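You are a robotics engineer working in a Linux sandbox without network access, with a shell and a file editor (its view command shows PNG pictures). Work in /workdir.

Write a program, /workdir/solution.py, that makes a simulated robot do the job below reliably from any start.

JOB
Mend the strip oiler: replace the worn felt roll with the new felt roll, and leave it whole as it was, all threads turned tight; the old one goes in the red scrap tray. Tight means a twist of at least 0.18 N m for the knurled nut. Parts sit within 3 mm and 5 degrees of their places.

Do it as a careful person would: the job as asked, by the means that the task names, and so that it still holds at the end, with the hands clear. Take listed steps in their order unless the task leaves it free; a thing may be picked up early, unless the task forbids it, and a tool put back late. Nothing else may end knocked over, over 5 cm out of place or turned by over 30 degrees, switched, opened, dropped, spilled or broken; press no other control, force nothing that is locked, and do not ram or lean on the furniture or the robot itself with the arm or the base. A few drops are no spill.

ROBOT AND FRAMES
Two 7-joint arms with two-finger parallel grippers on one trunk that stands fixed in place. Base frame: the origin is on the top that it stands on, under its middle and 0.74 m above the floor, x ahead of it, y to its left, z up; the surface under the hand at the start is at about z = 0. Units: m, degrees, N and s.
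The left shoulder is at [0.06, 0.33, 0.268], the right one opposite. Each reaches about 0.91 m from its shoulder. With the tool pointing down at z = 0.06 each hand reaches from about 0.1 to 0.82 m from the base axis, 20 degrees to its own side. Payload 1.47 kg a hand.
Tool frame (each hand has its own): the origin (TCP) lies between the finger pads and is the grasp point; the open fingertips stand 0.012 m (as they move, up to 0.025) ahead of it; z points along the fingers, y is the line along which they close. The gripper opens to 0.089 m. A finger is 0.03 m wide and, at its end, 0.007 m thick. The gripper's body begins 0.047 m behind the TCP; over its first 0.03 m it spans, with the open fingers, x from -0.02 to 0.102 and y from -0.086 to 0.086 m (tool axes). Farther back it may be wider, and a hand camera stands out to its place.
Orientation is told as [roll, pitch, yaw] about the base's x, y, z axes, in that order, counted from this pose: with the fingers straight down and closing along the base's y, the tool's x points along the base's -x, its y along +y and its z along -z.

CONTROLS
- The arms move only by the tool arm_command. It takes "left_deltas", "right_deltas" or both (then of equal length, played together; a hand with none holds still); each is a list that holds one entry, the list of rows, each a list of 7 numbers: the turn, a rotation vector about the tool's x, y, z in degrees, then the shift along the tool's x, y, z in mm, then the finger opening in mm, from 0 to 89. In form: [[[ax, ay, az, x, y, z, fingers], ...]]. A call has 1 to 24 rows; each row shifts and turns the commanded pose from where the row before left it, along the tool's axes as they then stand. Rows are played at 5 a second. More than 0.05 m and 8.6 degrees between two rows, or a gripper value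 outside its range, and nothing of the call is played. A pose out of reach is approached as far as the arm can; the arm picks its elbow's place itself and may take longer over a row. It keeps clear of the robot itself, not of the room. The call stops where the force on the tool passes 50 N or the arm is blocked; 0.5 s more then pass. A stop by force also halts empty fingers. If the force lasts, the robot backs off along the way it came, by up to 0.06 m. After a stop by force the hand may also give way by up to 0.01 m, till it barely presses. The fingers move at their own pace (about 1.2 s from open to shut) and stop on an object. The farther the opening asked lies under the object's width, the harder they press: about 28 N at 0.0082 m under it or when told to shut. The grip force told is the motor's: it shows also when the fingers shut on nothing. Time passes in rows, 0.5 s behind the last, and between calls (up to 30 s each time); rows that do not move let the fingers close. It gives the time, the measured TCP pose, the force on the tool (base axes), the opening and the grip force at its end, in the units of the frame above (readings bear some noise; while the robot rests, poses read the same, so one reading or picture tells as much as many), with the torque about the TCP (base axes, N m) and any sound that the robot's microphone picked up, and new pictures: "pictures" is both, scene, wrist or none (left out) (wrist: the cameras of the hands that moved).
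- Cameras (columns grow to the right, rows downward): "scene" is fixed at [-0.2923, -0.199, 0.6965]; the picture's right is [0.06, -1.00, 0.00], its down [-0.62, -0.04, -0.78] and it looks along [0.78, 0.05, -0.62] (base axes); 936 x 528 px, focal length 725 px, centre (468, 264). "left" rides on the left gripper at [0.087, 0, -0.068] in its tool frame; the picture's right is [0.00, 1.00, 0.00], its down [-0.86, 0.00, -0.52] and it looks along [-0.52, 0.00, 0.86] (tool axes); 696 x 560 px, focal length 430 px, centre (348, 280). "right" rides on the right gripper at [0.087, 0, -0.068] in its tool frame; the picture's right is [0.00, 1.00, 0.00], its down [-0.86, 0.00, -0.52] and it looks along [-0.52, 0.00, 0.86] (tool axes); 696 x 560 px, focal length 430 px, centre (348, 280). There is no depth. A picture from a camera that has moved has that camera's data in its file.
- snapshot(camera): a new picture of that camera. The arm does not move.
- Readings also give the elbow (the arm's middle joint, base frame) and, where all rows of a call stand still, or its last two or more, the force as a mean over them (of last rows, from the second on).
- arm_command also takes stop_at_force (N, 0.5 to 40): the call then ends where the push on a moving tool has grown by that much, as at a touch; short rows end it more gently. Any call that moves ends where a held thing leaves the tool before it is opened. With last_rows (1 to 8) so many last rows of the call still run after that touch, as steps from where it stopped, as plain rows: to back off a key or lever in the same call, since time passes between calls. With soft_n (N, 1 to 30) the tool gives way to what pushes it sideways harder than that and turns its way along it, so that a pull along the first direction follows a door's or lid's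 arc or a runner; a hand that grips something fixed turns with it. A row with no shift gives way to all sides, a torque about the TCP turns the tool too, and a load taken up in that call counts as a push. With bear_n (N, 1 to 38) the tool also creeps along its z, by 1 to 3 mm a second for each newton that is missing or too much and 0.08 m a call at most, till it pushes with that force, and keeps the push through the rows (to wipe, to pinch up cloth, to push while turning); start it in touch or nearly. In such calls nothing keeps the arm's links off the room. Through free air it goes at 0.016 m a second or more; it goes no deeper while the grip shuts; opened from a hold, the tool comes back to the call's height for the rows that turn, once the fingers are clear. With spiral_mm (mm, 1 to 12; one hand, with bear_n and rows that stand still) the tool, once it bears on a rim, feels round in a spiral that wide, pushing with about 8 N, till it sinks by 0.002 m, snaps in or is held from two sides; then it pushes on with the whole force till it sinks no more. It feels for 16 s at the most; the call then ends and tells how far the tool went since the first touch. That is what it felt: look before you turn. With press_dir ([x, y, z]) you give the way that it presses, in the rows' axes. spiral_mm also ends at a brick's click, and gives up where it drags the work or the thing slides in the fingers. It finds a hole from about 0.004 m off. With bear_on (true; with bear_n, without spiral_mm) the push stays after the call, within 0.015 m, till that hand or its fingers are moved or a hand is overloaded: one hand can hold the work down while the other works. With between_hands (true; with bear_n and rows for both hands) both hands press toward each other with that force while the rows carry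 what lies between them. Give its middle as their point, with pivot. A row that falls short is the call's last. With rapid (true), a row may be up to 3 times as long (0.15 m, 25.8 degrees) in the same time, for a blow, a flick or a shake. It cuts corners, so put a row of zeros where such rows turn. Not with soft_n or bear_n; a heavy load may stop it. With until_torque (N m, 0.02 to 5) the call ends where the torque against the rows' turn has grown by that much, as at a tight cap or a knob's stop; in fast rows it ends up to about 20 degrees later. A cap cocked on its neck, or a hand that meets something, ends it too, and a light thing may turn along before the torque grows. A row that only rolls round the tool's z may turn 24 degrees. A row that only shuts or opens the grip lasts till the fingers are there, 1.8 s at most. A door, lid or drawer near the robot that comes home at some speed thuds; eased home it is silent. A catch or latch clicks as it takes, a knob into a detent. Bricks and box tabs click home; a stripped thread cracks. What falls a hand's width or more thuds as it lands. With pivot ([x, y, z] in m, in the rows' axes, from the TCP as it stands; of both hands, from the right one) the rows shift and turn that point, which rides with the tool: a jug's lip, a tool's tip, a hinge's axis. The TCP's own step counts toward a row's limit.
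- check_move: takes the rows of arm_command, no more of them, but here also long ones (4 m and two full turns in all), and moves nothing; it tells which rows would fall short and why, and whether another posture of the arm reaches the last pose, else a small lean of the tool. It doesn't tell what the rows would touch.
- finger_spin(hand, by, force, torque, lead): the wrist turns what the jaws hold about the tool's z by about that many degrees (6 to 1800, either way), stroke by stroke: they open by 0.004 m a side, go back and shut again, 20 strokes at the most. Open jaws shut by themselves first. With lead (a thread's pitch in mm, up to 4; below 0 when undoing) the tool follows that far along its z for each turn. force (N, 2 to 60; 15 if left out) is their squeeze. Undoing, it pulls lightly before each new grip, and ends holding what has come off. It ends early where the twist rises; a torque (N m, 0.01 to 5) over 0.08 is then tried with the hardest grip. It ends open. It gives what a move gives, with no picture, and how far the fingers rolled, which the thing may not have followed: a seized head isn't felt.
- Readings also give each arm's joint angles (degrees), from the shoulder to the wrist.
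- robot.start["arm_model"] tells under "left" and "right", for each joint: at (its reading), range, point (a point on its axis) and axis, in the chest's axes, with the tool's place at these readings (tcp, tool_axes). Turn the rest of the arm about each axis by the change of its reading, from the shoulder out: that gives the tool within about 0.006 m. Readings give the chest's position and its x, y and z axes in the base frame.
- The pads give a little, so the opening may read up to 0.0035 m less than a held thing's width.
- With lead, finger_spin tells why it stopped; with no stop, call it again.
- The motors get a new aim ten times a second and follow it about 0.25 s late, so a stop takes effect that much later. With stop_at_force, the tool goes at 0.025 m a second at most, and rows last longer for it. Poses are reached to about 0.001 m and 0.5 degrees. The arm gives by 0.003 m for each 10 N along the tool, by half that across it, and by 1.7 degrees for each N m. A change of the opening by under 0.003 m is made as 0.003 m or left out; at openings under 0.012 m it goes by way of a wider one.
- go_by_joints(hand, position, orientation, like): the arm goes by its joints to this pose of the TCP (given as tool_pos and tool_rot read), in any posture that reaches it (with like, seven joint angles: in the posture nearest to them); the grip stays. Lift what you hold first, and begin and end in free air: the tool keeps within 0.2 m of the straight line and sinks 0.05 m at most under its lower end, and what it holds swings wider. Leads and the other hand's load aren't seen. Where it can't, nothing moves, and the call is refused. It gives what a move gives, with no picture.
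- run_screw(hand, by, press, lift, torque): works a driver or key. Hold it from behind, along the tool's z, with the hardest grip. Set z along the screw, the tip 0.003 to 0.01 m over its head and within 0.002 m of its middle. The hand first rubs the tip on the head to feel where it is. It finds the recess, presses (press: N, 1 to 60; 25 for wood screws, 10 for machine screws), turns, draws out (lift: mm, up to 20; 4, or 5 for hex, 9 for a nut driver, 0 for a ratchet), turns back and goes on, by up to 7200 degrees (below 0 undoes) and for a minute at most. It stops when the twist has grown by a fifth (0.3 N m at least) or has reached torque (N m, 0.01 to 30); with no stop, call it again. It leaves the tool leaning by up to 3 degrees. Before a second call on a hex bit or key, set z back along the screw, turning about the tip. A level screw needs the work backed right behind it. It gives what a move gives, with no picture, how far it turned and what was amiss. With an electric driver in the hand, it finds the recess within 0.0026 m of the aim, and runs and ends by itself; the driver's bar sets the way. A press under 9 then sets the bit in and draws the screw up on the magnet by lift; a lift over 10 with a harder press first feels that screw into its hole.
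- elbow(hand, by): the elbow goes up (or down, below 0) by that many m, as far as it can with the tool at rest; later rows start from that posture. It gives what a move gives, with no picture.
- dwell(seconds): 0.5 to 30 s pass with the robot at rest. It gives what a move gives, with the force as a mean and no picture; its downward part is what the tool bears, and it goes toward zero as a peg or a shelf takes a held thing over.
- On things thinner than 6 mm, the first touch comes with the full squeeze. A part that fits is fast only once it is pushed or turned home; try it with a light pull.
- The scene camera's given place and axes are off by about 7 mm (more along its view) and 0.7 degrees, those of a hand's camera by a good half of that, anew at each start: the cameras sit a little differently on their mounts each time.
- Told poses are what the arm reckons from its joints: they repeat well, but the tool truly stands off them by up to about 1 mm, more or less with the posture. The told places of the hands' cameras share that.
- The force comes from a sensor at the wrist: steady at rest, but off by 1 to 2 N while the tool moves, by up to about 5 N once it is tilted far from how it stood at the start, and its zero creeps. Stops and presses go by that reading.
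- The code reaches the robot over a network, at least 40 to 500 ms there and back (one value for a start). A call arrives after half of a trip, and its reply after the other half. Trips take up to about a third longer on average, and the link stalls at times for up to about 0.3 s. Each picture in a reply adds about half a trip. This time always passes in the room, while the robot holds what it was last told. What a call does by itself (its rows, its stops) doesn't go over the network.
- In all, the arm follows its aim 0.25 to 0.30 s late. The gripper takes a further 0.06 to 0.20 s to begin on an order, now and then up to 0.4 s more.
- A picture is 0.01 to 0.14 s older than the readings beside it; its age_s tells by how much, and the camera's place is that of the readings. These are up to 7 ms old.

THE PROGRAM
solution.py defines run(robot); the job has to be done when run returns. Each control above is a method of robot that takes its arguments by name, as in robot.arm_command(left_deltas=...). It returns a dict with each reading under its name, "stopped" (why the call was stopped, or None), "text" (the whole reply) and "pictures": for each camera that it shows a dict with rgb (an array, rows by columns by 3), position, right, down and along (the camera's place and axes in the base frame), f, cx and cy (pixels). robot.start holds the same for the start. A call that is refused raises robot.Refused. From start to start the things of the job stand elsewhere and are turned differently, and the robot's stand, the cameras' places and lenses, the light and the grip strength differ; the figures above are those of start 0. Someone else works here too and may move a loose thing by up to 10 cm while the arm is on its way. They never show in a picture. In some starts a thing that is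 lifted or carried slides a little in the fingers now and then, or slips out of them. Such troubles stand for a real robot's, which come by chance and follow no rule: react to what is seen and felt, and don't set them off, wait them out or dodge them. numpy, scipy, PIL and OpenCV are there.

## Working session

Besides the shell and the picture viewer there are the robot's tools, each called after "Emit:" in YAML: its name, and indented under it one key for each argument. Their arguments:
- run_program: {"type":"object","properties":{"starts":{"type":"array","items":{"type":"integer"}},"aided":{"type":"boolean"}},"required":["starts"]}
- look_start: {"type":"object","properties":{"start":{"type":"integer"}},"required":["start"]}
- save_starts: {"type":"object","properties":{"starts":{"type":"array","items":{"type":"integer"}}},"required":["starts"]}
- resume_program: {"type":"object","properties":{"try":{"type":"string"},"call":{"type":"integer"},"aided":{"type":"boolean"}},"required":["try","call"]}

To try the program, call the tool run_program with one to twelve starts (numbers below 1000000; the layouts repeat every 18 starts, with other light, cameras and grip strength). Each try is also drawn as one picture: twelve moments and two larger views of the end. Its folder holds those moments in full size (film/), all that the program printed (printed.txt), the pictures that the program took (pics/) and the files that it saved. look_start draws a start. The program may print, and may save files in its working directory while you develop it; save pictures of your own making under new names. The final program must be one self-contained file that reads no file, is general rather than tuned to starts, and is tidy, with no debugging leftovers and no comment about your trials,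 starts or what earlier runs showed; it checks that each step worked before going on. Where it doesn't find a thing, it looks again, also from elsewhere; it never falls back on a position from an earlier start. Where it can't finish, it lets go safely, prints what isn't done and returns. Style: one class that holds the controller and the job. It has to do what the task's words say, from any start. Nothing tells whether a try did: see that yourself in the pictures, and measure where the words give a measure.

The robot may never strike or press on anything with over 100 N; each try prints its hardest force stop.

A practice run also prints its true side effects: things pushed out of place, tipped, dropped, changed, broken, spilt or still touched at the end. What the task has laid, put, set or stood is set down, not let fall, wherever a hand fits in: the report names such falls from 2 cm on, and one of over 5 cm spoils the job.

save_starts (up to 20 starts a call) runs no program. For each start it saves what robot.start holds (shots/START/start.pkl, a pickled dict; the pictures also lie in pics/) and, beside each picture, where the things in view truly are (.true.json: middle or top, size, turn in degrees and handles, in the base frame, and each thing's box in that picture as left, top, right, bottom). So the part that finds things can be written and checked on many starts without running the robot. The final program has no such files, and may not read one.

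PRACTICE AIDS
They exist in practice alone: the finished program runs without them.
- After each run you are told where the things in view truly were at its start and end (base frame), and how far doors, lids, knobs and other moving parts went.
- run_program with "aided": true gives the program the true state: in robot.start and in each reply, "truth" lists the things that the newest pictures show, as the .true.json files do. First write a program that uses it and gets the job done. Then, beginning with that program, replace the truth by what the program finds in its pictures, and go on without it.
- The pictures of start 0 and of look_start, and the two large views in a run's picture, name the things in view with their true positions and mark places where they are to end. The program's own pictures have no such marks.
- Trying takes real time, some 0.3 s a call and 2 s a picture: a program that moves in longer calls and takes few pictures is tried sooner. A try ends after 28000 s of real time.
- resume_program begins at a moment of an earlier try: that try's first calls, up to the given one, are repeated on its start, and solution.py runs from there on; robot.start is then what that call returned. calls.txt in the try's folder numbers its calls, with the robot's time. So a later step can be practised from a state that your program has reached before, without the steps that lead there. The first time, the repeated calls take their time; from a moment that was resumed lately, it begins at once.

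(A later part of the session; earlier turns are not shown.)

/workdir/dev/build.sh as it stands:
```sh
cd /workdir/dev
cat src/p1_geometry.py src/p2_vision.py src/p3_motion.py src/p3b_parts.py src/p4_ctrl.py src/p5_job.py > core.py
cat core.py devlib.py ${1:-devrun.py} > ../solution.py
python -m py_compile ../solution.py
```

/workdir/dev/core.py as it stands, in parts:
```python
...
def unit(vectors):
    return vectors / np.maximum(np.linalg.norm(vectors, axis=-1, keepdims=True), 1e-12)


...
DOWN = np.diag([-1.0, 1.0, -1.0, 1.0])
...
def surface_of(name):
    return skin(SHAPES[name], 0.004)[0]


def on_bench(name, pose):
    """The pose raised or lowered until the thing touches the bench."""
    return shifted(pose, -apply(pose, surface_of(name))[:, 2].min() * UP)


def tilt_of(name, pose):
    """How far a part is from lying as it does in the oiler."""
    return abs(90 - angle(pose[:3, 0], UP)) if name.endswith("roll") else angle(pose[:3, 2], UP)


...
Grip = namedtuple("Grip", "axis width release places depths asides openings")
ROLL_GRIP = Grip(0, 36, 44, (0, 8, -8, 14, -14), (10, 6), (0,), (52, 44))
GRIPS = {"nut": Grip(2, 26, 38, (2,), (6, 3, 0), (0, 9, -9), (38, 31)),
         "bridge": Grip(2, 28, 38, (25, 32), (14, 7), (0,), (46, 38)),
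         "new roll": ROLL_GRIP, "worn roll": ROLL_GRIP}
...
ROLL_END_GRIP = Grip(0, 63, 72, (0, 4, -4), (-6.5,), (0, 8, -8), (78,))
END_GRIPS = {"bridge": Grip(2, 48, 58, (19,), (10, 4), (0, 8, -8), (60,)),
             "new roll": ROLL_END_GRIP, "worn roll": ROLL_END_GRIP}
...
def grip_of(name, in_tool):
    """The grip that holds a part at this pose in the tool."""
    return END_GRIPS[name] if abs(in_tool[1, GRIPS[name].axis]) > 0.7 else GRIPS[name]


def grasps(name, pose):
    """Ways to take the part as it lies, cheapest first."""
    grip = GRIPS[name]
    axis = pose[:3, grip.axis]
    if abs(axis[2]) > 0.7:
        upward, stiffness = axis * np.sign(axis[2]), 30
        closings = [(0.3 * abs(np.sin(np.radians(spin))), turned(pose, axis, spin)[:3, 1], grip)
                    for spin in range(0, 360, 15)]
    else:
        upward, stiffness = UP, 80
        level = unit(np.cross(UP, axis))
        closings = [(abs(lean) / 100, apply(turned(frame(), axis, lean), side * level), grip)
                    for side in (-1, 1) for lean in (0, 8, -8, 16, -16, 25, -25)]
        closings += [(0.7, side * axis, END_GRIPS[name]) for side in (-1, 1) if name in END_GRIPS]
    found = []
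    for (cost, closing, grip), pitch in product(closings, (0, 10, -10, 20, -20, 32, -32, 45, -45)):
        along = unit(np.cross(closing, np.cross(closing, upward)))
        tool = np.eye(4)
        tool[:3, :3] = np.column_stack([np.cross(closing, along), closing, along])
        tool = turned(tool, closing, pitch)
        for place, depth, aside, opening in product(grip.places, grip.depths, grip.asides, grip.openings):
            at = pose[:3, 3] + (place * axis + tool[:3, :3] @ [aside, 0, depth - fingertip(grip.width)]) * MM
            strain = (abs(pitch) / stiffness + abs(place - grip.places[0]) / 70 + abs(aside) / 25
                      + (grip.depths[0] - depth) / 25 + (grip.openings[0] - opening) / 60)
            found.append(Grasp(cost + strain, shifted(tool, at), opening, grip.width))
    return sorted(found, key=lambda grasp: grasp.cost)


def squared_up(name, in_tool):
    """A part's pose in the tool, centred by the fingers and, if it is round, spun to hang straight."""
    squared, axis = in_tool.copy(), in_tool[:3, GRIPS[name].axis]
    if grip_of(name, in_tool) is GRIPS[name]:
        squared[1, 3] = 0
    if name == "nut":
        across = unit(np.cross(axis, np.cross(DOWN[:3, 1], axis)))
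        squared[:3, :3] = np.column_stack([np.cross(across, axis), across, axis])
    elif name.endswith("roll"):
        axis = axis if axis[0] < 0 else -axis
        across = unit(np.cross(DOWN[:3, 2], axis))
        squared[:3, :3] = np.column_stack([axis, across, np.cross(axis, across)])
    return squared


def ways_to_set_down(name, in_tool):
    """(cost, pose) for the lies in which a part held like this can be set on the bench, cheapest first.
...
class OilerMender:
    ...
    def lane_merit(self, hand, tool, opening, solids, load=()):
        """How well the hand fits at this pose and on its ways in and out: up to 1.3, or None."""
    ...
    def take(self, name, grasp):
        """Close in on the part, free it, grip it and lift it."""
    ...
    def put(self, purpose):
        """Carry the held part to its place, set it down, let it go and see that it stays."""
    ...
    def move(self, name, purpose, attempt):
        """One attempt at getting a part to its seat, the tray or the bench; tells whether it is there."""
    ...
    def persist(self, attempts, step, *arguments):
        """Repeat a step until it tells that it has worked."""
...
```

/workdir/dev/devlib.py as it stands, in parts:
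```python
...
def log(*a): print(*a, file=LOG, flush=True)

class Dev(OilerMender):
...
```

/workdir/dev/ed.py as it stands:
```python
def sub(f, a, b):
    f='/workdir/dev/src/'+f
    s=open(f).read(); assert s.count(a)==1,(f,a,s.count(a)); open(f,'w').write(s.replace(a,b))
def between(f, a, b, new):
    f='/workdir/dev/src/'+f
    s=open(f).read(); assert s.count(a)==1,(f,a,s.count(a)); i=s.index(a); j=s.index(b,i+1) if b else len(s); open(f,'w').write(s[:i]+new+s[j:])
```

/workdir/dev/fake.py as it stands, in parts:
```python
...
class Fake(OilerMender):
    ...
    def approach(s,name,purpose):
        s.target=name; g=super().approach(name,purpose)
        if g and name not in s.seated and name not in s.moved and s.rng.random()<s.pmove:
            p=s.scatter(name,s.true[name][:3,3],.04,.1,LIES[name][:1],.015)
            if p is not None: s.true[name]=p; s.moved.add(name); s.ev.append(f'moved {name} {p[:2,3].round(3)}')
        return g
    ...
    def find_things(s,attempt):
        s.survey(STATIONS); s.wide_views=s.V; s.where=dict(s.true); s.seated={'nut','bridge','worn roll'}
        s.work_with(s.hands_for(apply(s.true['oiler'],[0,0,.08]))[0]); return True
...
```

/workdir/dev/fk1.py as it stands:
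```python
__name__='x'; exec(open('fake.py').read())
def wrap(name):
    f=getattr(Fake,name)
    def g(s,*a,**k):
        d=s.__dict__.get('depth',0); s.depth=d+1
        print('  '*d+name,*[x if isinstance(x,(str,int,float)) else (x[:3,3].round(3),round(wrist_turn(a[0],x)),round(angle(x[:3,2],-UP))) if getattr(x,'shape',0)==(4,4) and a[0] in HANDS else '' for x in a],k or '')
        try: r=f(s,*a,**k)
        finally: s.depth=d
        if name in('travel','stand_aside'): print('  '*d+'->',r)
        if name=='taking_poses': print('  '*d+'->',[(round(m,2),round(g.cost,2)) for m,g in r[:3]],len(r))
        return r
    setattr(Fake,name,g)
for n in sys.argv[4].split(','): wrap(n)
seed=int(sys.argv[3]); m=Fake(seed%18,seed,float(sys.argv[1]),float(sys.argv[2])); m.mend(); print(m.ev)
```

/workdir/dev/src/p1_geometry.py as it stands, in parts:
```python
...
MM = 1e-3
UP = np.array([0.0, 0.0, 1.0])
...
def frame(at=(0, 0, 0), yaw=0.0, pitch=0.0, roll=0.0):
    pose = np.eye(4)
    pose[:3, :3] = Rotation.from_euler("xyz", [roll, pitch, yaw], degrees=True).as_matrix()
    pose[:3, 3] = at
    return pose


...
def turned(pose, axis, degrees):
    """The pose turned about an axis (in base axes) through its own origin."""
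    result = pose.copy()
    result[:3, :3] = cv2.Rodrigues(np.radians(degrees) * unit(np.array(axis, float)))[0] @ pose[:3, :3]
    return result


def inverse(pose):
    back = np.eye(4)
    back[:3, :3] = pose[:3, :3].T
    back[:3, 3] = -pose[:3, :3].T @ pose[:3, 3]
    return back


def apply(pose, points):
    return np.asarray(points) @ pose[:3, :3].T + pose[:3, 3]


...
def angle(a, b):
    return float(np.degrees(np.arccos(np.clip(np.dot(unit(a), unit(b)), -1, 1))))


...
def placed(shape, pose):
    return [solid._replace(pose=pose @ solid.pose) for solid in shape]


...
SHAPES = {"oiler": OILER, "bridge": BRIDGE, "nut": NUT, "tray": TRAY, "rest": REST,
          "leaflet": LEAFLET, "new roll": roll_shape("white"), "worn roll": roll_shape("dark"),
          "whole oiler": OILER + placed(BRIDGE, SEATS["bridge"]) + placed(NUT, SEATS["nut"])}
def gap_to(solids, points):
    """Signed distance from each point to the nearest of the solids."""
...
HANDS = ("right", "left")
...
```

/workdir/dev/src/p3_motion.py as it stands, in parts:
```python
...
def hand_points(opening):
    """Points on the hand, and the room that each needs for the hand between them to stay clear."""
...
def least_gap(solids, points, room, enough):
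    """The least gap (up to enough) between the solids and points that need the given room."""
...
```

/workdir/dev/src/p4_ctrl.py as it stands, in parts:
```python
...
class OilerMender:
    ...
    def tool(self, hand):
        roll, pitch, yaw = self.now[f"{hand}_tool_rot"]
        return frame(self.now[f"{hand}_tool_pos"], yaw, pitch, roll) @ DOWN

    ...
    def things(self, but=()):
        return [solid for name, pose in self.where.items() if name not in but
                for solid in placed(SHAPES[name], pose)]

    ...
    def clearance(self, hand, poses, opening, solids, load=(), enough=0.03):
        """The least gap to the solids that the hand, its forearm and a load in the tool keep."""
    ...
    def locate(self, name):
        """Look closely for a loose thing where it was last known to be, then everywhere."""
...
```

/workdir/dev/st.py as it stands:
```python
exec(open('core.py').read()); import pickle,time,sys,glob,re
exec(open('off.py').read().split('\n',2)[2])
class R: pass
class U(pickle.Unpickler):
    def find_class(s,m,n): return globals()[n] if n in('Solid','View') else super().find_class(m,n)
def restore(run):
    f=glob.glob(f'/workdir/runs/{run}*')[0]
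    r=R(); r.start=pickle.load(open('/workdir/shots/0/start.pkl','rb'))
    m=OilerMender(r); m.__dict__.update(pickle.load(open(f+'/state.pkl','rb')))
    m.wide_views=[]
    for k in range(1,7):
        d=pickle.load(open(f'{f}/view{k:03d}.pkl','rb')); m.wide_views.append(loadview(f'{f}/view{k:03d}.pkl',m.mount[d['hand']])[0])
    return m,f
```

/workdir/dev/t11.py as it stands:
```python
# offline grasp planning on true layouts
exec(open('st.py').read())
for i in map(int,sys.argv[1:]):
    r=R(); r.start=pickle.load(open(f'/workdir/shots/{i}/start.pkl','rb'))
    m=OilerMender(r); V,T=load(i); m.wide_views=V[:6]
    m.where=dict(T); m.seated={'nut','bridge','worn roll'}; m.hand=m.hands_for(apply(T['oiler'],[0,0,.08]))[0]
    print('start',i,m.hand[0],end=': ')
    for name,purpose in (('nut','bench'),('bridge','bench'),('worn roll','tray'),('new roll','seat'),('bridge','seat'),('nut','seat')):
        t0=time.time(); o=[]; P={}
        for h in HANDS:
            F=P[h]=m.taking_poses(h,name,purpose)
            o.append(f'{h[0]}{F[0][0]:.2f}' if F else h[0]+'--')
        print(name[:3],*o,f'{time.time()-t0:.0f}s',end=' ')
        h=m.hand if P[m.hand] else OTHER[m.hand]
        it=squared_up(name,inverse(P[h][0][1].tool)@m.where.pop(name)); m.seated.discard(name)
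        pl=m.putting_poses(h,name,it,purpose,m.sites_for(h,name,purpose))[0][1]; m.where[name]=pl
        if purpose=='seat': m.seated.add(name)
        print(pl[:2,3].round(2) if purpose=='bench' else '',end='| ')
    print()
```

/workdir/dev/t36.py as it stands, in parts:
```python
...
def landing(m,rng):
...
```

```bash
cd /workdir/dev; cat drops.py; cat slips.py; for f in ../runs/*/printed.txt; do s=$(grep -c slipped $f); n=$(grep -c neither $f); [ $s -gt 0 -o $n -gt 0 ] && echo -n "$(basename $(dirname $f)):$s/$n "; done; echo;  cat f2.txt | grep -E "FAIL|HIT|REFUSED|\{" | grep -v "ok.*new roll down.': 1}" | cut -c1-300 | tail -n +3; wc -l f2.txt
```

```text
FORCE_END = [False]
_grasps = grasps
def grasps(name, pose):
    G = _grasps(name, pose)
    return [g for g in G if g.width > 45] or G if FORCE_END[0] else G

class Dropper(Dev):
    def take(s, name, grasp):
        FORCE_END[0] = False
        if grasp.width > 45: log('!! END GRIP', name)
        return super().take(name, grasp)
    def approach(s, name, purpose):
        g = super().approach(name, purpose)
        if g is None and purpose == 'bench' and FORCE_END[0]: FORCE_END[0] = False; return s.approach(name, purpose)
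        return g
    CHANCE = {'worn roll': .15, 'new roll': .4, 'bridge': .5, 'nut': .9}
    def __init__(s, robot):
        super().__init__(robot)
        s.dice = np.random.default_rng(int(robot.start['pictures']['scene']['rgb'].sum()) % 100000 + int(time.time()) % 1000)
        s.due = False
    def move(s, name, purpose, attempt):
        if attempt == 0: FORCE_END[0] = False; s.due = s.dice.random() < s.CHANCE[name]
        return super().move(name, purpose, attempt)
    def go_along(s, hand, legs):
        if legs and s.held and s.due and hand == s.hand:
            s.due = False; FORCE_END[0] = s.held != 'nut' and s.dice.random() < .6
            poses = sum(legs, []); k = int(s.dice.integers(0, len(poses) + 1))
            if k: super().go_along(hand, [poses[:k]])
            log('!! STAGED DROP', s.held, k, len(poses), ((s.tool(hand) @ s.in_tool)[:3, 3] * 1e3).round())
            s.fingers(hand, GRIPS[s.held].width + 8); s.call('dwell', seconds=0.6); s.fingers(hand, 0)
            s.check_hold()
            legs = [poses[k:]] if k < len(poses) else [poses[-1:]]
        return super().go_along(hand, legs)

def run(robot):
    m = Dropper(robot)
    try:
        m.mend()
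    finally:
        pickle.dump({k: v for k, v in m.__dict__.items() if k not in ('robot', 'wide_views', 'spoilt_spots', 'dice')}, open('state.pkl', 'wb'))
import glob,re,sys
for f in sorted(glob.glob('/workdir/runs/0[1-9]*_start*/log.txt'), key=lambda f:(int(f.split('start')[1].split('/')[0]),f)):
    out=[]; t=0; t0=None
    for l in open(f):
        m=re.search(r'^   \.\d+ t([\d.]+)',l)
        if m:
            if "'stop_at_force': 15" in l: t0=t; out.append(name[0].upper() if name!='new roll' else 'R')
            t=float(m.group(1))
        if l.startswith('>> take'): name=l[8:].strip()
        if 'slipped out' in l and l.startswith('!!') and out: out[-1]+=f'(out {t-t0:.0f}s)'
        if 'SLID' in l and out and '[' in l:
            z=float(re.search(r'\[(.*)\]',l).group(1).split()[2])
            if abs(z)>2.4: out[-1]+=f'({z:.0f})'
    if out and (len(sys.argv)<2 or f[14:17]>=sys.argv[1]): print(f[14:-8],' '.join(out))
018_start9:1/0 021_start10:0/5 021_start4:1/5 021_start9:1/0 023_start13:2/0 023_start18:2/0 023_start21:2/0 023_start26:3/0 024_start18:4/0 024_start21:1/2 025_start13:1/0 025_start18:1/0 025_start21:1/0 025_start26:1/0 025_start9:2/0 026_start0:2/13 026_start1:2/13 026_start10:1/0 026_start11:1/15 026_start2:5/4 026_start3:3/0 026_start5:3/0 026_start6:5/0 026_start7:2/0 026_start8:5/0 027_start1:1/0 027_start11:1/0 027_start12:5/0 027_start14:1/0 027_start15:2/0 027_start16:3/0 027_start17:3/0 027_start2:4/1 027_start27:1/15 027_start4:4/1 028_start10:3/0 028_start12:4/0 028_start14:3/1 028_start15:2/0 028_start2:4/0 028_start22:6/0 028_start27:4/0 028_start3:4/0 028_start5:2/0 028_start7:2/0 029_start113:2/0 031_start113:1/0 033_start113:4/0 034_start12:1/0 035_start113:1/0 036_start2:0/11 036_start23:0/11 036_start7:0/11 038_start122:6/0 
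47 f2.txt
```

```bash
cd /workdir/dev; cat > t38.py <<'E'
src=open('t36.py').read().split('for seed in')[0]; exec(src)
bad=[];n=0
for seed in eval(sys.argv[2]):
    L=(seed//20)%18; m=Fake(L,seed,0,0); rng=np.random.default_rng(seed)
    if name!='nut': m.true.pop('nut')
    if 'roll' in name: m.true.pop('bridge'); m.true.pop('worn roll')
    elif seed%2: m.true.pop('new roll')
    while True:
        p=landing(m,rng); q=apply(inverse(m.true['leaflet']),p[:3,3])
        if not (abs(q[0])<.215 and abs(q[1])<.1): break
    m.where=dict(m.true); m.where[name]=p; so=m.things(but=[name]); ok=False; n+=1
    core=[s._replace(half=np.maximum(s.half-2*MM,.5*MM)) for s in SHAPES[name]]
    for g in grasps(name,p):
        pts,room=hand_points(g.opening); P=apply(g.tool,pts)
        if 3*P[:,2].min()<.004 or least_gap(so,P,room,.001)<=0: continue
        it=squared_up(name,inverse(g.tool)@p)
        if gap_to(placed(SHAPES[name], it), pts).min() < MM or not ways_to_set_down(name,it): continue
        if any(m.lane_merit(h,g.tool,g.opening,so,placed(core,it)) is not None and m.clearance(h,[g.tool],g.width,so)>0 for h in HANDS): ok=True; break
    if not ok:
        gaps={k:round(float(gap_to(placed(SHAPES[k],v),apply(p,surface_of(name))).min())*1e3) for k,v in m.true.items() if k!=name}
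        q=inverse(m.true['oiler'])@p
        print(seed,L,round(tilt_of(name,p)),(q[:3,3]*1e3).round(),q[:3,GRIPS[name].axis].round(1),{k:v for k,v in gaps.items() if v<25},flush=True); bad.append(seed)
print(n,len(bad),bad)
E
time timeout 570 python3 t38.py nut "range(0,360)"; cat f2.txt | grep -E "FAIL|HIT|REFUSED|\{" | grep -v "ok.*new roll down.': 1}" | cut -c1-300 | tail -n +3; wc -l f2.txt
```

```text
3 0 0 [-1. 41. 20.] [0. 0. 1.] {'oiler': 0}
18 0 90 [-128.   27.   13.] [ 1.  -0.3  0. ] {'new roll': 1}
27 1 90 [48. 36. 25.] [-1.   0.1  0. ] {'oiler': 0}
41 2 90 [-144.  105.   13.] [1.  0.3 0. ] {'leaflet': 0}
51 2 0 [-1. 43. 20.] [0. 0. 1.] {'oiler': 0}
56 2 90 [  35. -104.   13.] [0. 1. 0.] {'new roll': 1}
72 3 90 [ 147. -120.   17.] [-0.2 -1.   0. ] {'tray': 0}
79 3 90 [  42. -178.   13.] [1.  0.1 0. ] {'tray': 5}
80 4 0 [ -6. -44.  20.] [0. 0. 1.] {'oiler': 0}
111 5 90 [-3. 32. 25.] [-1.  -0.1  0. ] {'worn roll': 23, 'oiler': 0}
112 5 90 [-44.  43.  25.] [-0.9 -0.5  0. ] {'oiler': 0}
125 6 90 [26. 32. 25.] [-1.  -0.3  0. ] {'worn roll': 23, 'oiler': 0}
127 6 180 [13. 29. 20.] [ 0. -0. -1.] {'oiler': 0}
130 6 90 [-202. -142.   13.] [-0.3  1.   0. ] {}
152 7 90 [-30.  37.  25.] [-0.7  0.7  0. ] {'oiler': 0}
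162 8 0 [17. 36. 20.] [0. 0. 1.] {'oiler': 0}
163 8 90 [74. 18. 25.] [0.3 0.9 0. ] {'oiler': 0}
164 8 0 [34. 68.  8.] [0. 0. 1.] {'leaflet': 0, 'oiler': 5}
176 8 0 [-11.  41.  20.] [0. 0. 1.] {'oiler': 0}
197 9 90 [199.  55.  13.] [-0. -1.  0.] {'tray': 1}
208 10 90 [-105.   55.   13.] [ 0.2 -1.   0. ] {'leaflet': 2, 'oiler': 1}
212 10 90 [-105.   16.   13.] [ 0.2 -1.   0. ] {'oiler': 1}
216 10 90 [21. 33. 25.] [-0.5  0.9  0. ] {'oiler': 0}
220 11 90 [145.  82.  13.] [0.5 0.8 0. ] {'tray': 11, 'leaflet': 0}
223 11 90 [73. -2. 25.] [0.5 0.9 0. ] {'oiler': 0}
236 11 90 [-105.   57.   13.] [ 1.  -0.2  0. ] {'leaflet': 0, 'oiler': 8}
240 12 90 [ 141. -114.   13.] [ 0.4 -0.9  0. ] {'tray': 1}
241 12 90 [-64. 113.  13.] [ 1.  -0.2  0. ] {'leaflet': 0}
246 12 90 [-51.  38.  25.] [-0.7 -0.7  0. ] {'oiler': 0}
266 13 90 [-45.  85.  13.] [0.7 0.7 0. ] {'leaflet': 0, 'oiler': 24}
270 13 180 [-0. 39. 20.] [-0. -0. -1.] {'oiler': 0}
276 13 0 [-5. 63.  8.] [0. 0. 1.] {'leaflet': 16, 'oiler': 1}
283 14 180 [ 53. -35.  20.] [ 0. -0. -1.] {'oiler': 0}
285 14 0 [20. 49. 20.] [0. 0. 1.] {'leaflet': 24, 'oiler': 0}
291 14 0 [ 3. 68.  8.] [0. 0. 1.] {'leaflet': 1, 'oiler': 5}
292 14 90 [113. -88.  13.] [ 0. -1.  0.] {'tray': 1}
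337 16 180 [31. 50. 20.] [ 0. -0. -1.] {'leaflet': 17, 'oiler': 0}
346 17 90 [-87. 132.  13.] [1. 0. 0.] {'leaflet': 0}
360 38 [3, 18, 27, 41, 51, 56, 72, 79, 80, 111, 112, 125, 127, 130, 152, 162, 163, 164, 176, 197, 208, 212, 216, 220, 223, 236, 240, 241, 246, 266, 270, 276, 283, 285, 291, 292, 337, 346]
50 f2.txt
real	4m44.791s
user	4m41.198s
sys	0m1.033s
```

```bash
cd /workdir/dev; python3 - <<'E'
from ed import *
sub('p3b_parts.py','''END_GRIPS = {"bridge": Grip''','''END_GRIPS = {"nut": Grip(2, 16, 24, (0,), (6, 1, -4), (0, 8, -8, 14, -14), (28, 21)),
             "bridge": Grip''')
sub('p3b_parts.py',''' for side in (-1, 1) if name in END_GRIPS]''',''' for side in (-1, 1)]''')
between('p3b_parts.py','''    if grip_of(name, in_tool) is GRIPS[name]:''','''        squared[:3, :3] = np.column_stack([np.cross(across''','''    by_its_sides = grip_of(name, in_tool) is GRIPS[name]
    if by_its_sides:
        squared[1, 3] = 0
    if name == "nut":
        across = unit(np.cross(axis, np.cross(DOWN[:3, 1 if by_its_sides else 2], axis)))
''')
E
sh build.sh; B="[3, 18, 27, 41, 51, 56, 72, 79, 80, 111, 112, 125, 127, 130, 152, 162, 163, 164, 176, 197, 208, 212, 216, 220, 223, 236, 240, 241, 246, 266, 270, 276, 283, 285, 291, 292, 337, 346]"; python3 t38.py nut "$B" | tail -1 &
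sed -e 's/(0, 10, -10, 20, -20, 32, -32, 45, -45)/(0, 5,-5, 10, -10, 15,-15, 20, -20, 26,-26,32, -32, 45, -45,55,-55)/' -e 's/(6, 3, 0), (0, 9, -9), (38, 31)/(6, 3, 0), (0, 9, -9,13,-13), (38, 31)/' core.py > core_x.py;  CORE=core_x.py python3 t38.py nut "$B"; wait
```

```text
51 2 0 [-1. 43. 20.] [0. 0. 1.] {'oiler': 0}
80 4 0 [ -6. -44.  20.] [0. 0. 1.] {'oiler': 0}
127 6 180 [13. 29. 20.] [ 0. -0. -1.] {'oiler': 0}
38 17 [3, 51, 80, 111, 127, 162, 164, 176, 208, 216, 266, 270, 276, 283, 285, 291, 337]
162 8 0 [17. 36. 20.] [0. 0. 1.] {'oiler': 0}
176 8 0 [-11.  41.  20.] [0. 0. 1.] {'oiler': 0}
208 10 90 [-105.   55.   13.] [ 0.2 -1.   0. ] {'leaflet': 2, 'oiler': 1}
216 10 90 [21. 33. 25.] [-0.5  0.9  0. ] {'oiler': 0}
270 13 180 [-0. 39. 20.] [-0. -0. -1.] {'oiler': 0}
276 13 0 [-5. 63.  8.] [0. 0. 1.] {'leaflet': 16, 'oiler': 1}
285 14 0 [20. 49. 20.] [0. 0. 1.] {'leaflet': 24, 'oiler': 0}
291 14 0 [ 3. 68.  8.] [0. 0. 1.] {'leaflet': 1, 'oiler': 5}
38 11 [51, 80, 127, 162, 176, 208, 216, 270, 276, 285, 291]
```

```bash
cd /workdir/dev; python3 - <<'E'
from ed import *
sub('p3b_parts.py','(0, 10, -10, 20, -20, 32, -32, 45, -45)','(0, 10, -10, 15, -15, 20, -20, 32, -32, 45, -45)')
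E
awk 'length>110' src/*; cat > e12.py <<'E'

MODE = ['']
_grasps, _ways = grasps, ways_to_set_down
def grasps(name, pose):
    G = _grasps(name, pose)
    if MODE[0].startswith('end'):
        k = int(MODE[0][3:]); E = [g for g in G if g.width == 16]
        return E[(k * len(E)) // 4:] + E or G
    return G
def ways_to_set_down(name, in_tool):
    W = _ways(name, in_tool)
    return [(c - 3, p) for c, p in W if 60 < tilt_of(name, p) < 130] if MODE[0] == 'side' else W
def run(robot):
    m = Dev(robot)
    m.persist(2, m.find_things); m.persist(16, m.move, 'nut', 'bench')
    def once(attempt):
        if m.held: m.put('bench'); return True
        m.locate('nut'); g = m.approach('nut', 'bench')
        if not g: raise RuntimeError('no grasp')
        log('!! GRASP', g.width, g.opening, ((inverse(g.tool) @ m.where['nut'])[:3, 3] * 1e3).round(), round(angle(g.tool[:3, 2], -UP)))
        m.take('nut', g); m.put('bench'); log('!! NOW', m.raw['knurled nut']['tilt']); return True
    for k in (0, 1, 2):
        if not 60 < m.raw['knurled nut']['tilt'] < 130:
            MODE[0] = 'side'; log('!! CYCLE side'); m.persist(3, once)
        MODE[0] = f'end{k}'; log('!! CYCLE', MODE[0]); m.persist(3, once)
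    MODE[0] = ''
    print(m.persist(16, m.move, 'nut', 'bench'))
    m.persist(4, m.clear_away)
E
sh build.sh e12.py; cat f2.txt | grep -E "FAIL|HIT|REFUSED|\{" | grep -v "ok.*new roll down.': 1}" | cut -c1-300 | tail -n +3; wc -l f2.txt
```

```text
53 f2.txt
```

Emit:
run_program:
  starts: [23,2,7]
  aided: true

```text
start 23: the program ran to its end; ended at 719 s after 296 calls; force stops 0; side effects: none; picture: runs/039_start23/film.png
truly, at the start (base frame, m): new felt roll middle [0.235, 0.011, 0.018], turned -98.0 degrees; oiler bridge middle [0.351, -0.175, 0.114], turned -41.0 degrees; knurled nut middle [0.389, -0.207, 0.108], turned -41.0 degrees; worn felt roll middle [0.351, -0.175, 0.069], turned -41.0 degrees; scrap top [0.392, -0.408, 0.004], turned -53.0 degrees; leaflet middle [0.491, 0.011, 0.133], turned -42.0 degrees; red scrap tray middle [0.392, -0.408, 0.015], turned -53.0 degrees
truly, at the end (base frame, m): new felt roll middle [0.235, 0.011, 0.018], turned -98.0 degrees; oiler bridge middle [0.351, -0.175, 0.114], turned -41.0 degrees; knurled nut middle [0.491, -0.295, 0.008], turned 38.0 degrees; worn felt roll middle [0.351, -0.175, 0.069], turned -41.0 degrees; scrap top [0.392, -0.408, 0.004], turned -53.0 degrees; red scrap tray middle [0.392, -0.408, 0.015], turned -53.0 degrees
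Trouble: no grasp.
Trouble: no grasp.
Trouble: no grasp.
Trouble: no grasp.
Trouble: no grasp.
Trouble: no grasp.
Trouble: no grasp.
Trouble: no grasp.
Trouble: no grasp.
True

start 2: the program ran to its end; ended at 826 s after 354 calls; force stops 0; side effects: none; picture: runs/039_start2/film.png
truly, at the start (base frame, m): new felt roll middle [0.494, 0.131, 0.018], turned -116.0 degrees; oiler bridge middle [0.52, 0.051, 0.114], turned -168.0 degrees; knurled nut middle [0.471, 0.041, 0.108], turned -168.0 degrees; worn felt roll middle [0.52, 0.051, 0.069], turned -168.0 degrees; scrap top [0.297, 0.009, 0.004], turned -173.0 degrees; leaflet middle [0.621, -0.143, 0.133], turned -168.0 degrees; red scrap tray middle [0.297, 0.009, 0.015], turned -173.0 degrees
truly, at the end (base frame, m): new felt roll middle [0.494, 0.131, 0.018], turned -116.0 degrees; oiler bridge middle [0.52, 0.051, 0.114], turned -168.0 degrees; knurled nut middle [0.601, 0.212, 0.008], turned -8.0 degrees; worn felt roll middle [0.52, 0.051, 0.069], turned -168.0 degrees; scrap top [0.297, 0.009, 0.004], turned -173.0 degrees
Trouble: no grasp.
Trouble: no grasp.
Trouble: no grasp.
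Trouble: the nut slipped out of the fingers.
Trouble: no grasp.
Trouble: no grasp.
Trouble: no grasp.
Trouble: no grasp.
Trouble: no grasp.
Trouble: no grasp.
Trouble: the nut seems to have moved.
True

start 7: the program ran to its end; ended at 889 s after 292 calls; force stops 0; side effects: none; picture: runs/039_start7/film.png
truly, at the start (base frame, m): new felt roll middle [0.338, -0.008, 0.018], turned 23.0 degrees; oiler bridge middle [0.393, -0.134, 0.114], turned -33.0 degrees; knurled nut middle [0.435, -0.161, 0.108], turned -33.0 degrees; worn felt roll middle [0.393, -0.134, 0.069], turned -33.0 degrees; scrap top [0.581, -0.327, 0.004], turned -14.0 degrees; leaflet middle [0.542, 0.061, 0.133], turned -33.0 degrees; red scrap tray middle [0.581, -0.327, 0.015], turned -14.0 degrees; roll rest middle [0.198, -0.032, 0.017], turned -33.0 degrees
truly, at the end (base frame, m): new felt roll middle [0.338, -0.008, 0.018], turned 23.0 degrees; oiler bridge middle [0.393, -0.134, 0.114], turned -33.0 degrees; knurled nut middle [0.353, -0.275, 0.008], turned 106.0 degrees; worn felt roll middle [0.393, -0.134, 0.069], turned -33.0 degrees; scrap top [0.581, -0.327, 0.004], turned -14.0 degrees
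Trouble: no grasp.
Trouble: no grasp.
Trouble: no grasp.
Trouble: no grasp.
Trouble: no grasp.
Trouble: no grasp.
Trouble: no grasp.
Trouble: no grasp.
Trouble: no grasp.
True
```

```bash
cd /workdir/dev; grep -E "^!!|LOCATED|SLID|HELD" ../runs/039_start2/log.txt | grep -v "no grasp" | cut -c1-120 | tail -32; cat t28.py | head -30
```

```text
!! GRASP 26 38 [ 0.  0. 21.] 0
      HELD nut true-model in tool [0.9 0.2 0.2] tilt 0 model tilt 0.0
!! the nut slipped out of the fingers
   LOCATED nut err [-0.3  0.9  0. ] tilt 0 0
!! GRASP 26 38 [ 0.  0. 21.] 0
      HELD nut true-model in tool [ 0.5 -0.4 -0.3] tilt 0 model tilt 0.0
      HELD nut true-model in tool [ 0.5 -0.3  0.5] tilt 0 model tilt 0.1
!! NOW 0
!! CYCLE side
   LOCATED nut err [-0.1  0.3  0. ] tilt 0 0
   LOCATED nut err [-0.1  0.1  0. ] tilt 0 0
   LOCATED nut err [-0.2  0.1  0. ] tilt 0 0
!! CYCLE end1
   LOCATED nut err [-0.2  0.2  0. ] tilt 0 0
!! GRASP 26 38 [ 0.  0. 21.] 0
      HELD nut true-model in tool [ 0.3  0.6 -0.6] tilt 0 model tilt 0.0
      HELD nut true-model in tool [ 1.1  0.2 -0.2] tilt 0 model tilt 0.0
!! NOW 0
!! CYCLE side
   LOCATED nut err [-0.9  0.6  0. ] tilt 0 0
   LOCATED nut err [-1.   0.5  0. ] tilt 0 0
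   LOCATED nut err [-0.9  0.6  0. ] tilt 0 0
!! CYCLE end2
   LOCATED nut err [-0.8  0.6  0. ] tilt 0 0
!! GRASP 26 38 [ 0.  0. 21.] 0
!! the nut seems to have moved
   LOCATED nut err [-0.   0.3  0. ] tilt 0 0
!! GRASP 26 38 [ 0.  0. 21.] 0
      HELD nut true-model in tool [ 0.5 -0.7 -0.5] tilt 1 model tilt 0.1
      HELD nut true-model in tool [ 0.6 -0.2  0.2] tilt 1 model tilt 0.1
!! NOW 0
   LOCATED nut err [-0.7  0.7  0. ] tilt 0 0
# offline: random dropped nut / bridge -> sequence of planned flips
exec(open('st.py').read())
dice=np.random.default_rng(int(sys.argv[1]))
for n in range(int(sys.argv[2])):
    i=int(dice.integers(18)); r=R(); r.start=pickle.load(open(f'/workdir/shots/{i}/start.pkl','rb'))
    m=OilerMender(r); V,T=load(i); m.wide_views=V[:6]; m.where=dict(T); h=m.hand=m.hands_for(apply(T['oiler'],[0,0,.08]))[0]
    name='nut' if dice.random()<.75 else 'bridge'
    if name=='bridge': m.where.pop('nut')
    while True:
        p=frame(T['oiler'][:3,3]+[*dice.uniform(-.2,.2,2),0],dice.uniform(0,360))@LIES[name][int(dice.integers(1,len(LIES[name])))].pose
        if m.room_round(name,p)>0 and gap_to(TRUNK,p[:3,3])>.03 and (inverse(T['leaflet'])@p)[1,3]<-.1: break
    m.where[name]=p; print(i,name,p[:2,3].round(2),f'room {m.room_round(name,p)*1e3:.0f}',end=': ')
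    for k in range(4):
        t0=time.time(); P={x:m.taking_poses(x,name,'bench') for x in HANDS}; me={x:P[x][0][0] if P[x] else -99 for x in HANDS}
        if me[h]<.5 and me[OTHER[h]]>me[h]+.25: h=OTHER[h]
        if not P[h]: print('STUCK',end=''); break
        g=P[h][0][1]; it=squared_up(name,inverse(shifted(g.tool,dice.normal(0,.0005,3)))@m.where[name]); t=tilt_of(name,m.where.pop(name))
        Q=m.putting_poses(h,name,it,'bench',m.sites_for(h,name,'bench'))
        if not Q: print('NOPUT',end=''); break
        pl=Q[0][1]; t2=tilt_of(name,pl)
        print(f'{h[0]} {t:.0f}->{t2:.0f} m{me[h]:.2f} lean {angle(g.tool[:3,2],-UP):.0f}/{angle((pl@inverse(it))[:3,2],-UP):.0f} {time.time()-t0:.0f}s',end=' | ',flush=True)
        if t2<30: break
        m.where[name]=min(m.lies_like(name,pl),key=lambda x:abs(tilt_of(name,x)-t2))
    print(flush=True)
```

```bash
cd /workdir/dev; python3 - <<'E'
s=open('e12.py').read()
s=s.replace("return [(c - 3, p) for c, p in W if 60 < tilt_of(name, p) < 130] if","return [(0, on_bench(name, turned(frame(), in_tool[1, :3], t))) for t in (80, -80) if angle((turned(frame(), in_tool[1, :3], t) @ inverse(in_tool))[:3, 2], -UP) < 50] if")
open('e12.py','w').write(s)
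E
sh build.sh e12.py; cat > t39.py <<'E'
__name__='x'; exec(open('fake.py').read()); exec(open('e12.py').read().split('def run')[0])
for L in (5,2,7):
    m=Fake(L,0,0,0); m.find_things(0); m.move('nut','bench',0); MODE[0]='side'
    g=m.approach('nut','bench'); print(L,g and g.cost)
    if g:
        m.take('nut',g); m.put('bench'); m.locate('nut'); print(tilt_of('nut',m.where['nut']))
        for k in range(3):
            MODE[0]=f'end{k}'; g=m.approach('nut','bench'); print(g and (g.width,g.opening,(inverse(g.tool)@m.where['nut'])[:3,3].round(3))); m.take('nut',g); m.put('bench'); m.locate('nut'); print(tilt_of('nut',m.where['nut']))
    MODE[0]=''
E
python3 t39.py
```

```text
5 1.3066666666666666
89.99999999999999
(16, 28, array([0.   , 0.   , 0.019]))
89.99999999999999
(16, 28, array([0.   , 0.   , 0.019]))
89.99999999999999
(16, 28, array([0.   , 0.   , 0.019]))
89.99999999999999
2 1.5664742878019982
89.99999999999999
(16, 28, array([0.   , 0.   , 0.019]))
89.99999999999999
(16, 28, array([0.   , 0.   , 0.019]))
89.99999999999999
(16, 28, array([0.   , 0.   , 0.019]))
89.99999999999999
7 1.3066666666666666
89.99999999999999
(16, 28, array([0.   , 0.   , 0.019]))
89.99999999999999
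(16, 28, array([ 0.   , -0.   ,  0.019]))
89.99999999999999
(16, 28, array([0.   , 0.   , 0.019]))
89.99999999999999
```

```bash
cd /workdir/dev; python3 - <<'E'
s=open('e12.py').read()
s=s.replace("return E[(k * len(E)) // 4:] + E or G","""at = lambda g: np.abs((inverse(g.tool) @ pose)[:3, 3] * 1e3).round()
        return [g for g in E if k == 0 or (g.opening == 21 and at(g)[0] == (8, 14)[k - 1] and at(g)[2] == (24, 29)[k - 1])] or G""")
open('e12.py','w').write(s)
E
sh build.sh e12.py; python3 t39.py 2>&1 | head -8
```

```text
5 1.3066666666666666
89.99999999999999
(16, 28, array([0.   , 0.   , 0.019]))
89.99999999999999
(16, 21, array([-0.008, -0.   ,  0.024]))
89.99999999999999
(16, 21, array([-0.014,  0.   ,  0.029]))
89.99999999999999
```

Emit:
run_program:
  starts: [23,2,7]
  aided: true

```text
start 23: the program ran to its end; ended at 663 s after 300 calls; force stops 0; side effects: none; picture: runs/040_start23/film.png
truly, at the start (base frame, m): new felt roll middle [0.235, 0.011, 0.018], turned -98.0 degrees; oiler bridge middle [0.351, -0.175, 0.114], turned -41.0 degrees; knurled nut middle [0.389, -0.207, 0.108], turned -41.0 degrees; worn felt roll middle [0.351, -0.175, 0.069], turned -41.0 degrees; scrap top [0.392, -0.408, 0.004], turned -53.0 degrees; leaflet middle [0.491, 0.011, 0.133], turned -42.0 degrees; red scrap tray middle [0.392, -0.408, 0.015], turned -53.0 degrees
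truly, at the end (base frame, m): new felt roll middle [0.235, 0.011, 0.018], turned -98.0 degrees; oiler bridge middle [0.351, -0.175, 0.114], turned -41.0 degrees; knurled nut middle [0.498, -0.301, 0.008], turned 151.0 degrees; worn felt roll middle [0.351, -0.175, 0.069], turned -41.0 degrees; scrap top [0.392, -0.408, 0.004], turned -53.0 degrees; red scrap tray middle [0.392, -0.408, 0.015], turned -53.0 degrees
True

start 2: the program ran to its end; ended at 901 s after 396 calls; force stops 0; side effects: none; picture: runs/040_start2/film.png
truly, at the start (base frame, m): new felt roll middle [0.494, 0.131, 0.018], turned -116.0 degrees; oiler bridge middle [0.52, 0.051, 0.114], turned -168.0 degrees; knurled nut middle [0.471, 0.041, 0.108], turned -168.0 degrees; worn felt roll middle [0.52, 0.051, 0.069], turned -168.0 degrees; scrap top [0.297, 0.009, 0.004], turned -173.0 degrees; leaflet middle [0.621, -0.143, 0.133], turned -168.0 degrees; red scrap tray middle [0.297, 0.009, 0.015], turned -173.0 degrees
truly, at the end (base frame, m): new felt roll middle [0.494, 0.131, 0.018], turned -116.0 degrees; oiler bridge middle [0.52, 0.051, 0.114], turned -168.0 degrees; knurled nut middle [0.395, 0.174, 0.008], turned -112.0 degrees; worn felt roll middle [0.52, 0.051, 0.069], turned -168.0 degrees; scrap top [0.297, 0.009, 0.004], turned -173.0 degrees
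Trouble: the nut slipped out of the fingers.
Trouble: the nut slipped out of the fingers.
True

start 7: the program ran to its end; ended at 925 s after 366 calls; force stops 0; side effects: none; picture: runs/040_start7/film.png
truly, at the start (base frame, m): new felt roll middle [0.338, -0.008, 0.018], turned 23.0 degrees; oiler bridge middle [0.393, -0.134, 0.114], turned -33.0 degrees; knurled nut middle [0.435, -0.161, 0.108], turned -33.0 degrees; worn felt roll middle [0.393, -0.134, 0.069], turned -33.0 degrees; scrap top [0.581, -0.327, 0.004], turned -14.0 degrees; leaflet middle [0.542, 0.061, 0.133], turned -33.0 degrees; red scrap tray middle [0.581, -0.327, 0.015], turned -14.0 degrees; roll rest middle [0.198, -0.032, 0.017], turned -33.0 degrees
truly, at the end (base frame, m): new felt roll middle [0.338, -0.008, 0.018], turned 23.0 degrees; oiler bridge middle [0.393, -0.134, 0.114], turned -33.0 degrees; knurled nut middle [0.36, -0.277, 0.008], turned 1.0 degrees; worn felt roll middle [0.393, -0.134, 0.069], turned -33.0 degrees; scrap top [0.581, -0.327, 0.004], turned -14.0 degrees
Trouble: the fingers missed the nut.
True
```

```bash
cd /workdir/dev; for s in 23 2 7; do grep -E "^!!|LOCATED|SLID" ../runs/040_start$s/log.txt | sed 's/^ *//; s/LOCATED nut err/L/; s/  */ /g' | paste -sd'|'; echo; done
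```

```text
!! CYCLE side|L [-0.2 -0.2 0. ] tilt 0 0|!! GRASP 26 38 [ 1. -0. 27.] 32|!! NOW 90|!! CYCLE end0|L [-0.7 -0.3 -0.3] tilt 90 90|!! GRASP 16 28 [ 0. 0. 19.] 0|L [-1.1 -0.5 -0.3] tilt 90 90|!! NOW 90|!! CYCLE end1|L [-1. -0.5 -0.3] tilt 90 90|!! GRASP 16 21 [-8. 0. 24.] 0|SLID nut [ 2.6 0.8 -2.7] 0.6|L [-1.2 0.1 -0.3] tilt 90 90|!! NOW 90|!! CYCLE end2|L [-1.3 0.1 -0.3] tilt 90 90|!! GRASP 16 21 [-14. 0. 29.] 0|SLID nut [ 3.1 0.9 -2.8] 0.1|!! NOW 90|L [-0.5 -0.5 -0.3] tilt 90 90|SLID nut [-0.9 0. 1.5] 0.9|L [-0.6 -0.3 0. ] tilt 0 0

!! the nut slipped out of the fingers|L [ 0.1 0.2 -0. ] tilt 0 0|!! CYCLE side|L [-0.2 0.2 0. ] tilt 0 0|!! GRASP 26 38 [ 1. -0. 27.] 32|SLID nut [-1.1 0. 1.7] 4.6|!! NOW 90|!! CYCLE end0|L [-0.4 0.9 -0.3] tilt 90 90|!! GRASP 16 28 [ 0. 0. 19.] 0|L [-0. 0.7 -0.3] tilt 90 90|!! NOW 90|!! CYCLE end1|L [-0.1 0.8 -0.3] tilt 90 90|!! GRASP 16 21 [-8. 0. 24.] 0|SLID nut [-0.9 -0.6 1.2] 1.4|L [-0.7 0.2 -0.3] tilt 90 90|!! NOW 90|!! CYCLE end2|L [-0.6 0.2 -0.3] tilt 90 90|!! GRASP 16 21 [-14. 0. 29.] 0|!! the nut slipped out of the fingers|L [-0.4 -0. 0. ] tilt 180 180|!! GRASP 26 38 [-9. 0. 20.] 0|L [ 0.2 0.6 -0.3] tilt 90 90|!! NOW 90|L [ 0.1 0.3 -0.3] tilt 90 90|SLID nut [-2.4 0. 2.5] 0.2|SLID nut [-2.5 0. 1. ] 3.5|L [-0.5 0.3 0. ] tilt 0 0

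!! CYCLE side|L [-0. 0.1 0. ] tilt 0 0|!! GRASP 26 38 [ 1. 0. 27.] 32|!! the fingers missed the nut|L [ 0.3 -0.6 0. ] tilt 0 0|!! GRASP 26 38 [ 1. 0. 27.] 32|SLID nut [0.3 0. 0.4] 2.5|L [ 0.8 -0.1 -0.3] tilt 90 90|!! NOW 90|!! CYCLE end0|L [ 0.5 -0.2 -0.3] tilt 90 90|!! GRASP 16 28 [ 0. 0. 19.] 0|L [ 0.3 0.7 -0.3] tilt 90 90|!! NOW 90|!! CYCLE end1|L [ 0.4 0.7 -0.3] tilt 90 90|!! GRASP 16 21 [-8. -0. 24.] 0|L [ 0.6 -0.1 -0.3] tilt 90 90|!! NOW 90|!! CYCLE end2|L [ 0.6 -0.1 -0.3] tilt 90 90|!! GRASP 16 21 [-14. 0. 29.] 0|L [ 0.5 0.2 -0.3] tilt 90 90|!! NOW 90|L [ 0.4 0.2 -0.3] tilt 90 90|L [ 0.2 -0.4 0. ] tilt 0 0
```

```bash
cd /workdir/dev; timeout 570 python3 t38.py bridge "range(0,360,2)" > g1.txt & timeout 570 python3 t38.py "new roll" "range(0,360,2)" > g2.txt; wait; cat g1.txt g2.txt
```

```text
180 0 []
180 0 []
```

```bash
cd /workdir/dev; python3 fk1.py 0 0 14 move,work_with,taking_poses & python3 t11.py 3 15 1; wait
```

```text
start 3 r: nut r1.15 l1.15 1s [ 0.33 -0.16]| bri r1.30 l1.21 1s [ 0.21 -0.06]| wor r1.30 l1.24 0s | new r0.31 l0.17 18s | bri r1.30 l1.30 0s | nut r1.30 l1.30 0s | 
start 15 l: nut r1.15 l1.15 1s [0.52 0.22]| bri r1.19 l1.30 1s [0.64 0.3 ]| wor r1.22 l1.30 0s | new r0.03 l0.08 14s | bri r-- l1.30 2s | nut r0.61 l1.30 1s | 
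start 1 l: nut r1.15 l1.15 1s [0.35 0.26]| bri r1.25 l1.30 1s [0.45 0.38]| wor r1.28 l1.30 0s | new r0.04 l0.05 16s | bri r-0.11 l1.30 2s | nut r1.13 l1.30 0s | 
work_with right 
move nut bench 0 
  taking_poses right nut bench 
  -> [(np.float64(1.15), np.float64(0.12)), (np.float64(1.15), np.float64(0.12)), (np.float64(1.07), np.float64(0.2))] 10
move bridge bench 0 
  taking_poses right bridge bench 
  -> [(np.float64(1.3), np.float64(0.0)), (np.float64(1.3), np.float64(0.0)), (np.float64(1.22), np.float64(0.08))] 5
move worn roll tray 0 
  taking_poses right worn roll tray 
  -> [(1.3, 0.0), (1.3, 0.0), (1.22, 0.08)] 5
move new roll seat 0 
  taking_poses right new roll seat 
  -> [(1.11, 0.08), (1.11, 0.08), (1.01, 0.0)] 12
move bridge seat 0 
  taking_poses right bridge seat 
  -> [(np.float64(1.3), np.float64(0.0)), (np.float64(1.22), np.float64(0.08)), (np.float64(1.22), np.float64(0.08))] 6
move nut seat 0 
  work_with left 
  taking_poses left nut seat 
  -> [(np.float64(1.3), np.float64(0.0)), (np.float64(1.22), np.float64(0.08)), (np.float64(1.22), np.float64(0.08))] 5
The oiler is mended; its nut bears 0.30 N m.
[]
```

```bash
cd /workdir/dev; python3 fk1.py 0 0 14 move,work_with,travel,stand_aside,put | awk '/move nut/{p=1} /move bridge bench/{p=0} p' | paste -sd' ' | sed 's/array//g; s/  */ /g' | cut -c1-3000
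```

```text
move nut bench 0 travel right (([ 0.366, -0.134, 0.177]), 269, 0) -> True put bench travel right (([ 0.14 , -0.032, 0.077]), 227, 0) -> True move nut seat 0 travel right (([ 0.097, -0.052, 0.174]), 303, 0) -> True travel right (([0.152, 0.014, 0.174]), 180, 0) -> False travel right (([0.136, 0.015, 0.174]), 197, 0) -> False travel right (([0.167, 0.007, 0.174]), 163, 0) -> False travel right (([0.12 , 0.011, 0.174]), 215, 0) -> False travel right (([ 0.179, -0.005, 0.174]), 145, 0) -> False travel right (([0.158, 0.034, 0.209]), 180, 0) -> False travel right (([0.134, 0.036, 0.209]), 196, 0) -> False travel right (([0.179, 0.024, 0.209]), 164, 0) -> False travel right (([0.196, 0.007, 0.209]), 147, 0) -> False travel right (([0.163, 0.054, 0.243]), 180, 0) -> False travel right (([0.132, 0.057, 0.243]), 196, 0) -> False travel right (([0.191, 0.041, 0.243]), 164, 0) -> False travel right (([0.213, 0.019, 0.243]), 149, 0) -> False travel right (([0.17 , 0.079, 0.286]), 180, 0) -> False travel right (([0.206, 0.062, 0.286]), 165, 0) -> False travel right (([0.234, 0.034, 0.286]), 151, 0) -> False travel right (([0.179, 0.114, 0.346]), 180, 0) -> False travel right (([0.227, 0.092, 0.346]), 167, 0) -> False travel right (([0.264, 0.055, 0.346]), 153, 0) -> False travel right (([ 0.186, -0.044, 0.174]), 99, 0) -> False travel right (([ 0.187, -0.028, 0.174]), 118, 0) -> False travel right (([ 0.179, -0.059, 0.174]), 79, 0) -> False travel right (([ 0.183, -0.012, 0.174]), 136, 0) -> False travel right (([ 0.167, -0.071, 0.174]), 57, 0) -> False travel right (([ 0.206, -0.05 , 0.209]), 102, 0) -> False travel right (([ 0.208, -0.026, 0.209]), 121, 0) -> False travel right (([ 0.196, -0.071, 0.209]), 83, 0) -> False travel right (([ 0.202, -0.003, 0.209]), 138, 0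) -> False travel right (([ 0.179, -0.088, 0.209]), 61, 0) -> False travel right (([ 0.226, -0.055, 0.243]), 106, 0) -> False travel right (([ 0.229, -0.024, 0.243]), 124, 0) -> False travel right (([ 0.213, -0.083, 0.243]), 87, 0) -> False travel right (([0.221, 0.006, 0.243]), 141, 0) -> False travel right (([ 0.191, -0.105, 0.243]), 65, 0) -> False travel right (([ 0.251, -0.062, 0.286]), 110, 0) -> False travel right (([ 0.254, -0.022, 0.286]), 127, 0) -> False travel right (([ 0.234, -0.098, 0.286]), 92, 0) -> False travel right (([0.244, 0.016, 0.286]), 143, 0) -> False travel right (([ 0.206, -0.126, 0.286]), 71, 0) -> False travel right (([ 0.286, -0.071, 0.346]), 116, 0) -> False travel right (([ 0.29 , -0.019, 0.346]), 132, 0) -> False travel right (([ 0.264, -0.119, 0.346]), 99, 0) -> False travel right (([0.277, 0.032, 0.346]), 146, 0) -> False travel right (([ 0.227, -0.156, 0.346]), 79, 0) -> False work_with left stand_aside right -> True travel left (([ 0.381, -0.076, 0.2 ]), 305, 0) -> True travel left (([ 0.373, -0.063, 0.2 ]), 220, 0) -> True travel left (([ 0.3 , -0.111, 0.2 ]), 140, 0) -> True travel left (([ 0.309, -0.124, 0.2 ]), 55, 0) -> True travel left (([ 0.1 , -0.058
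```

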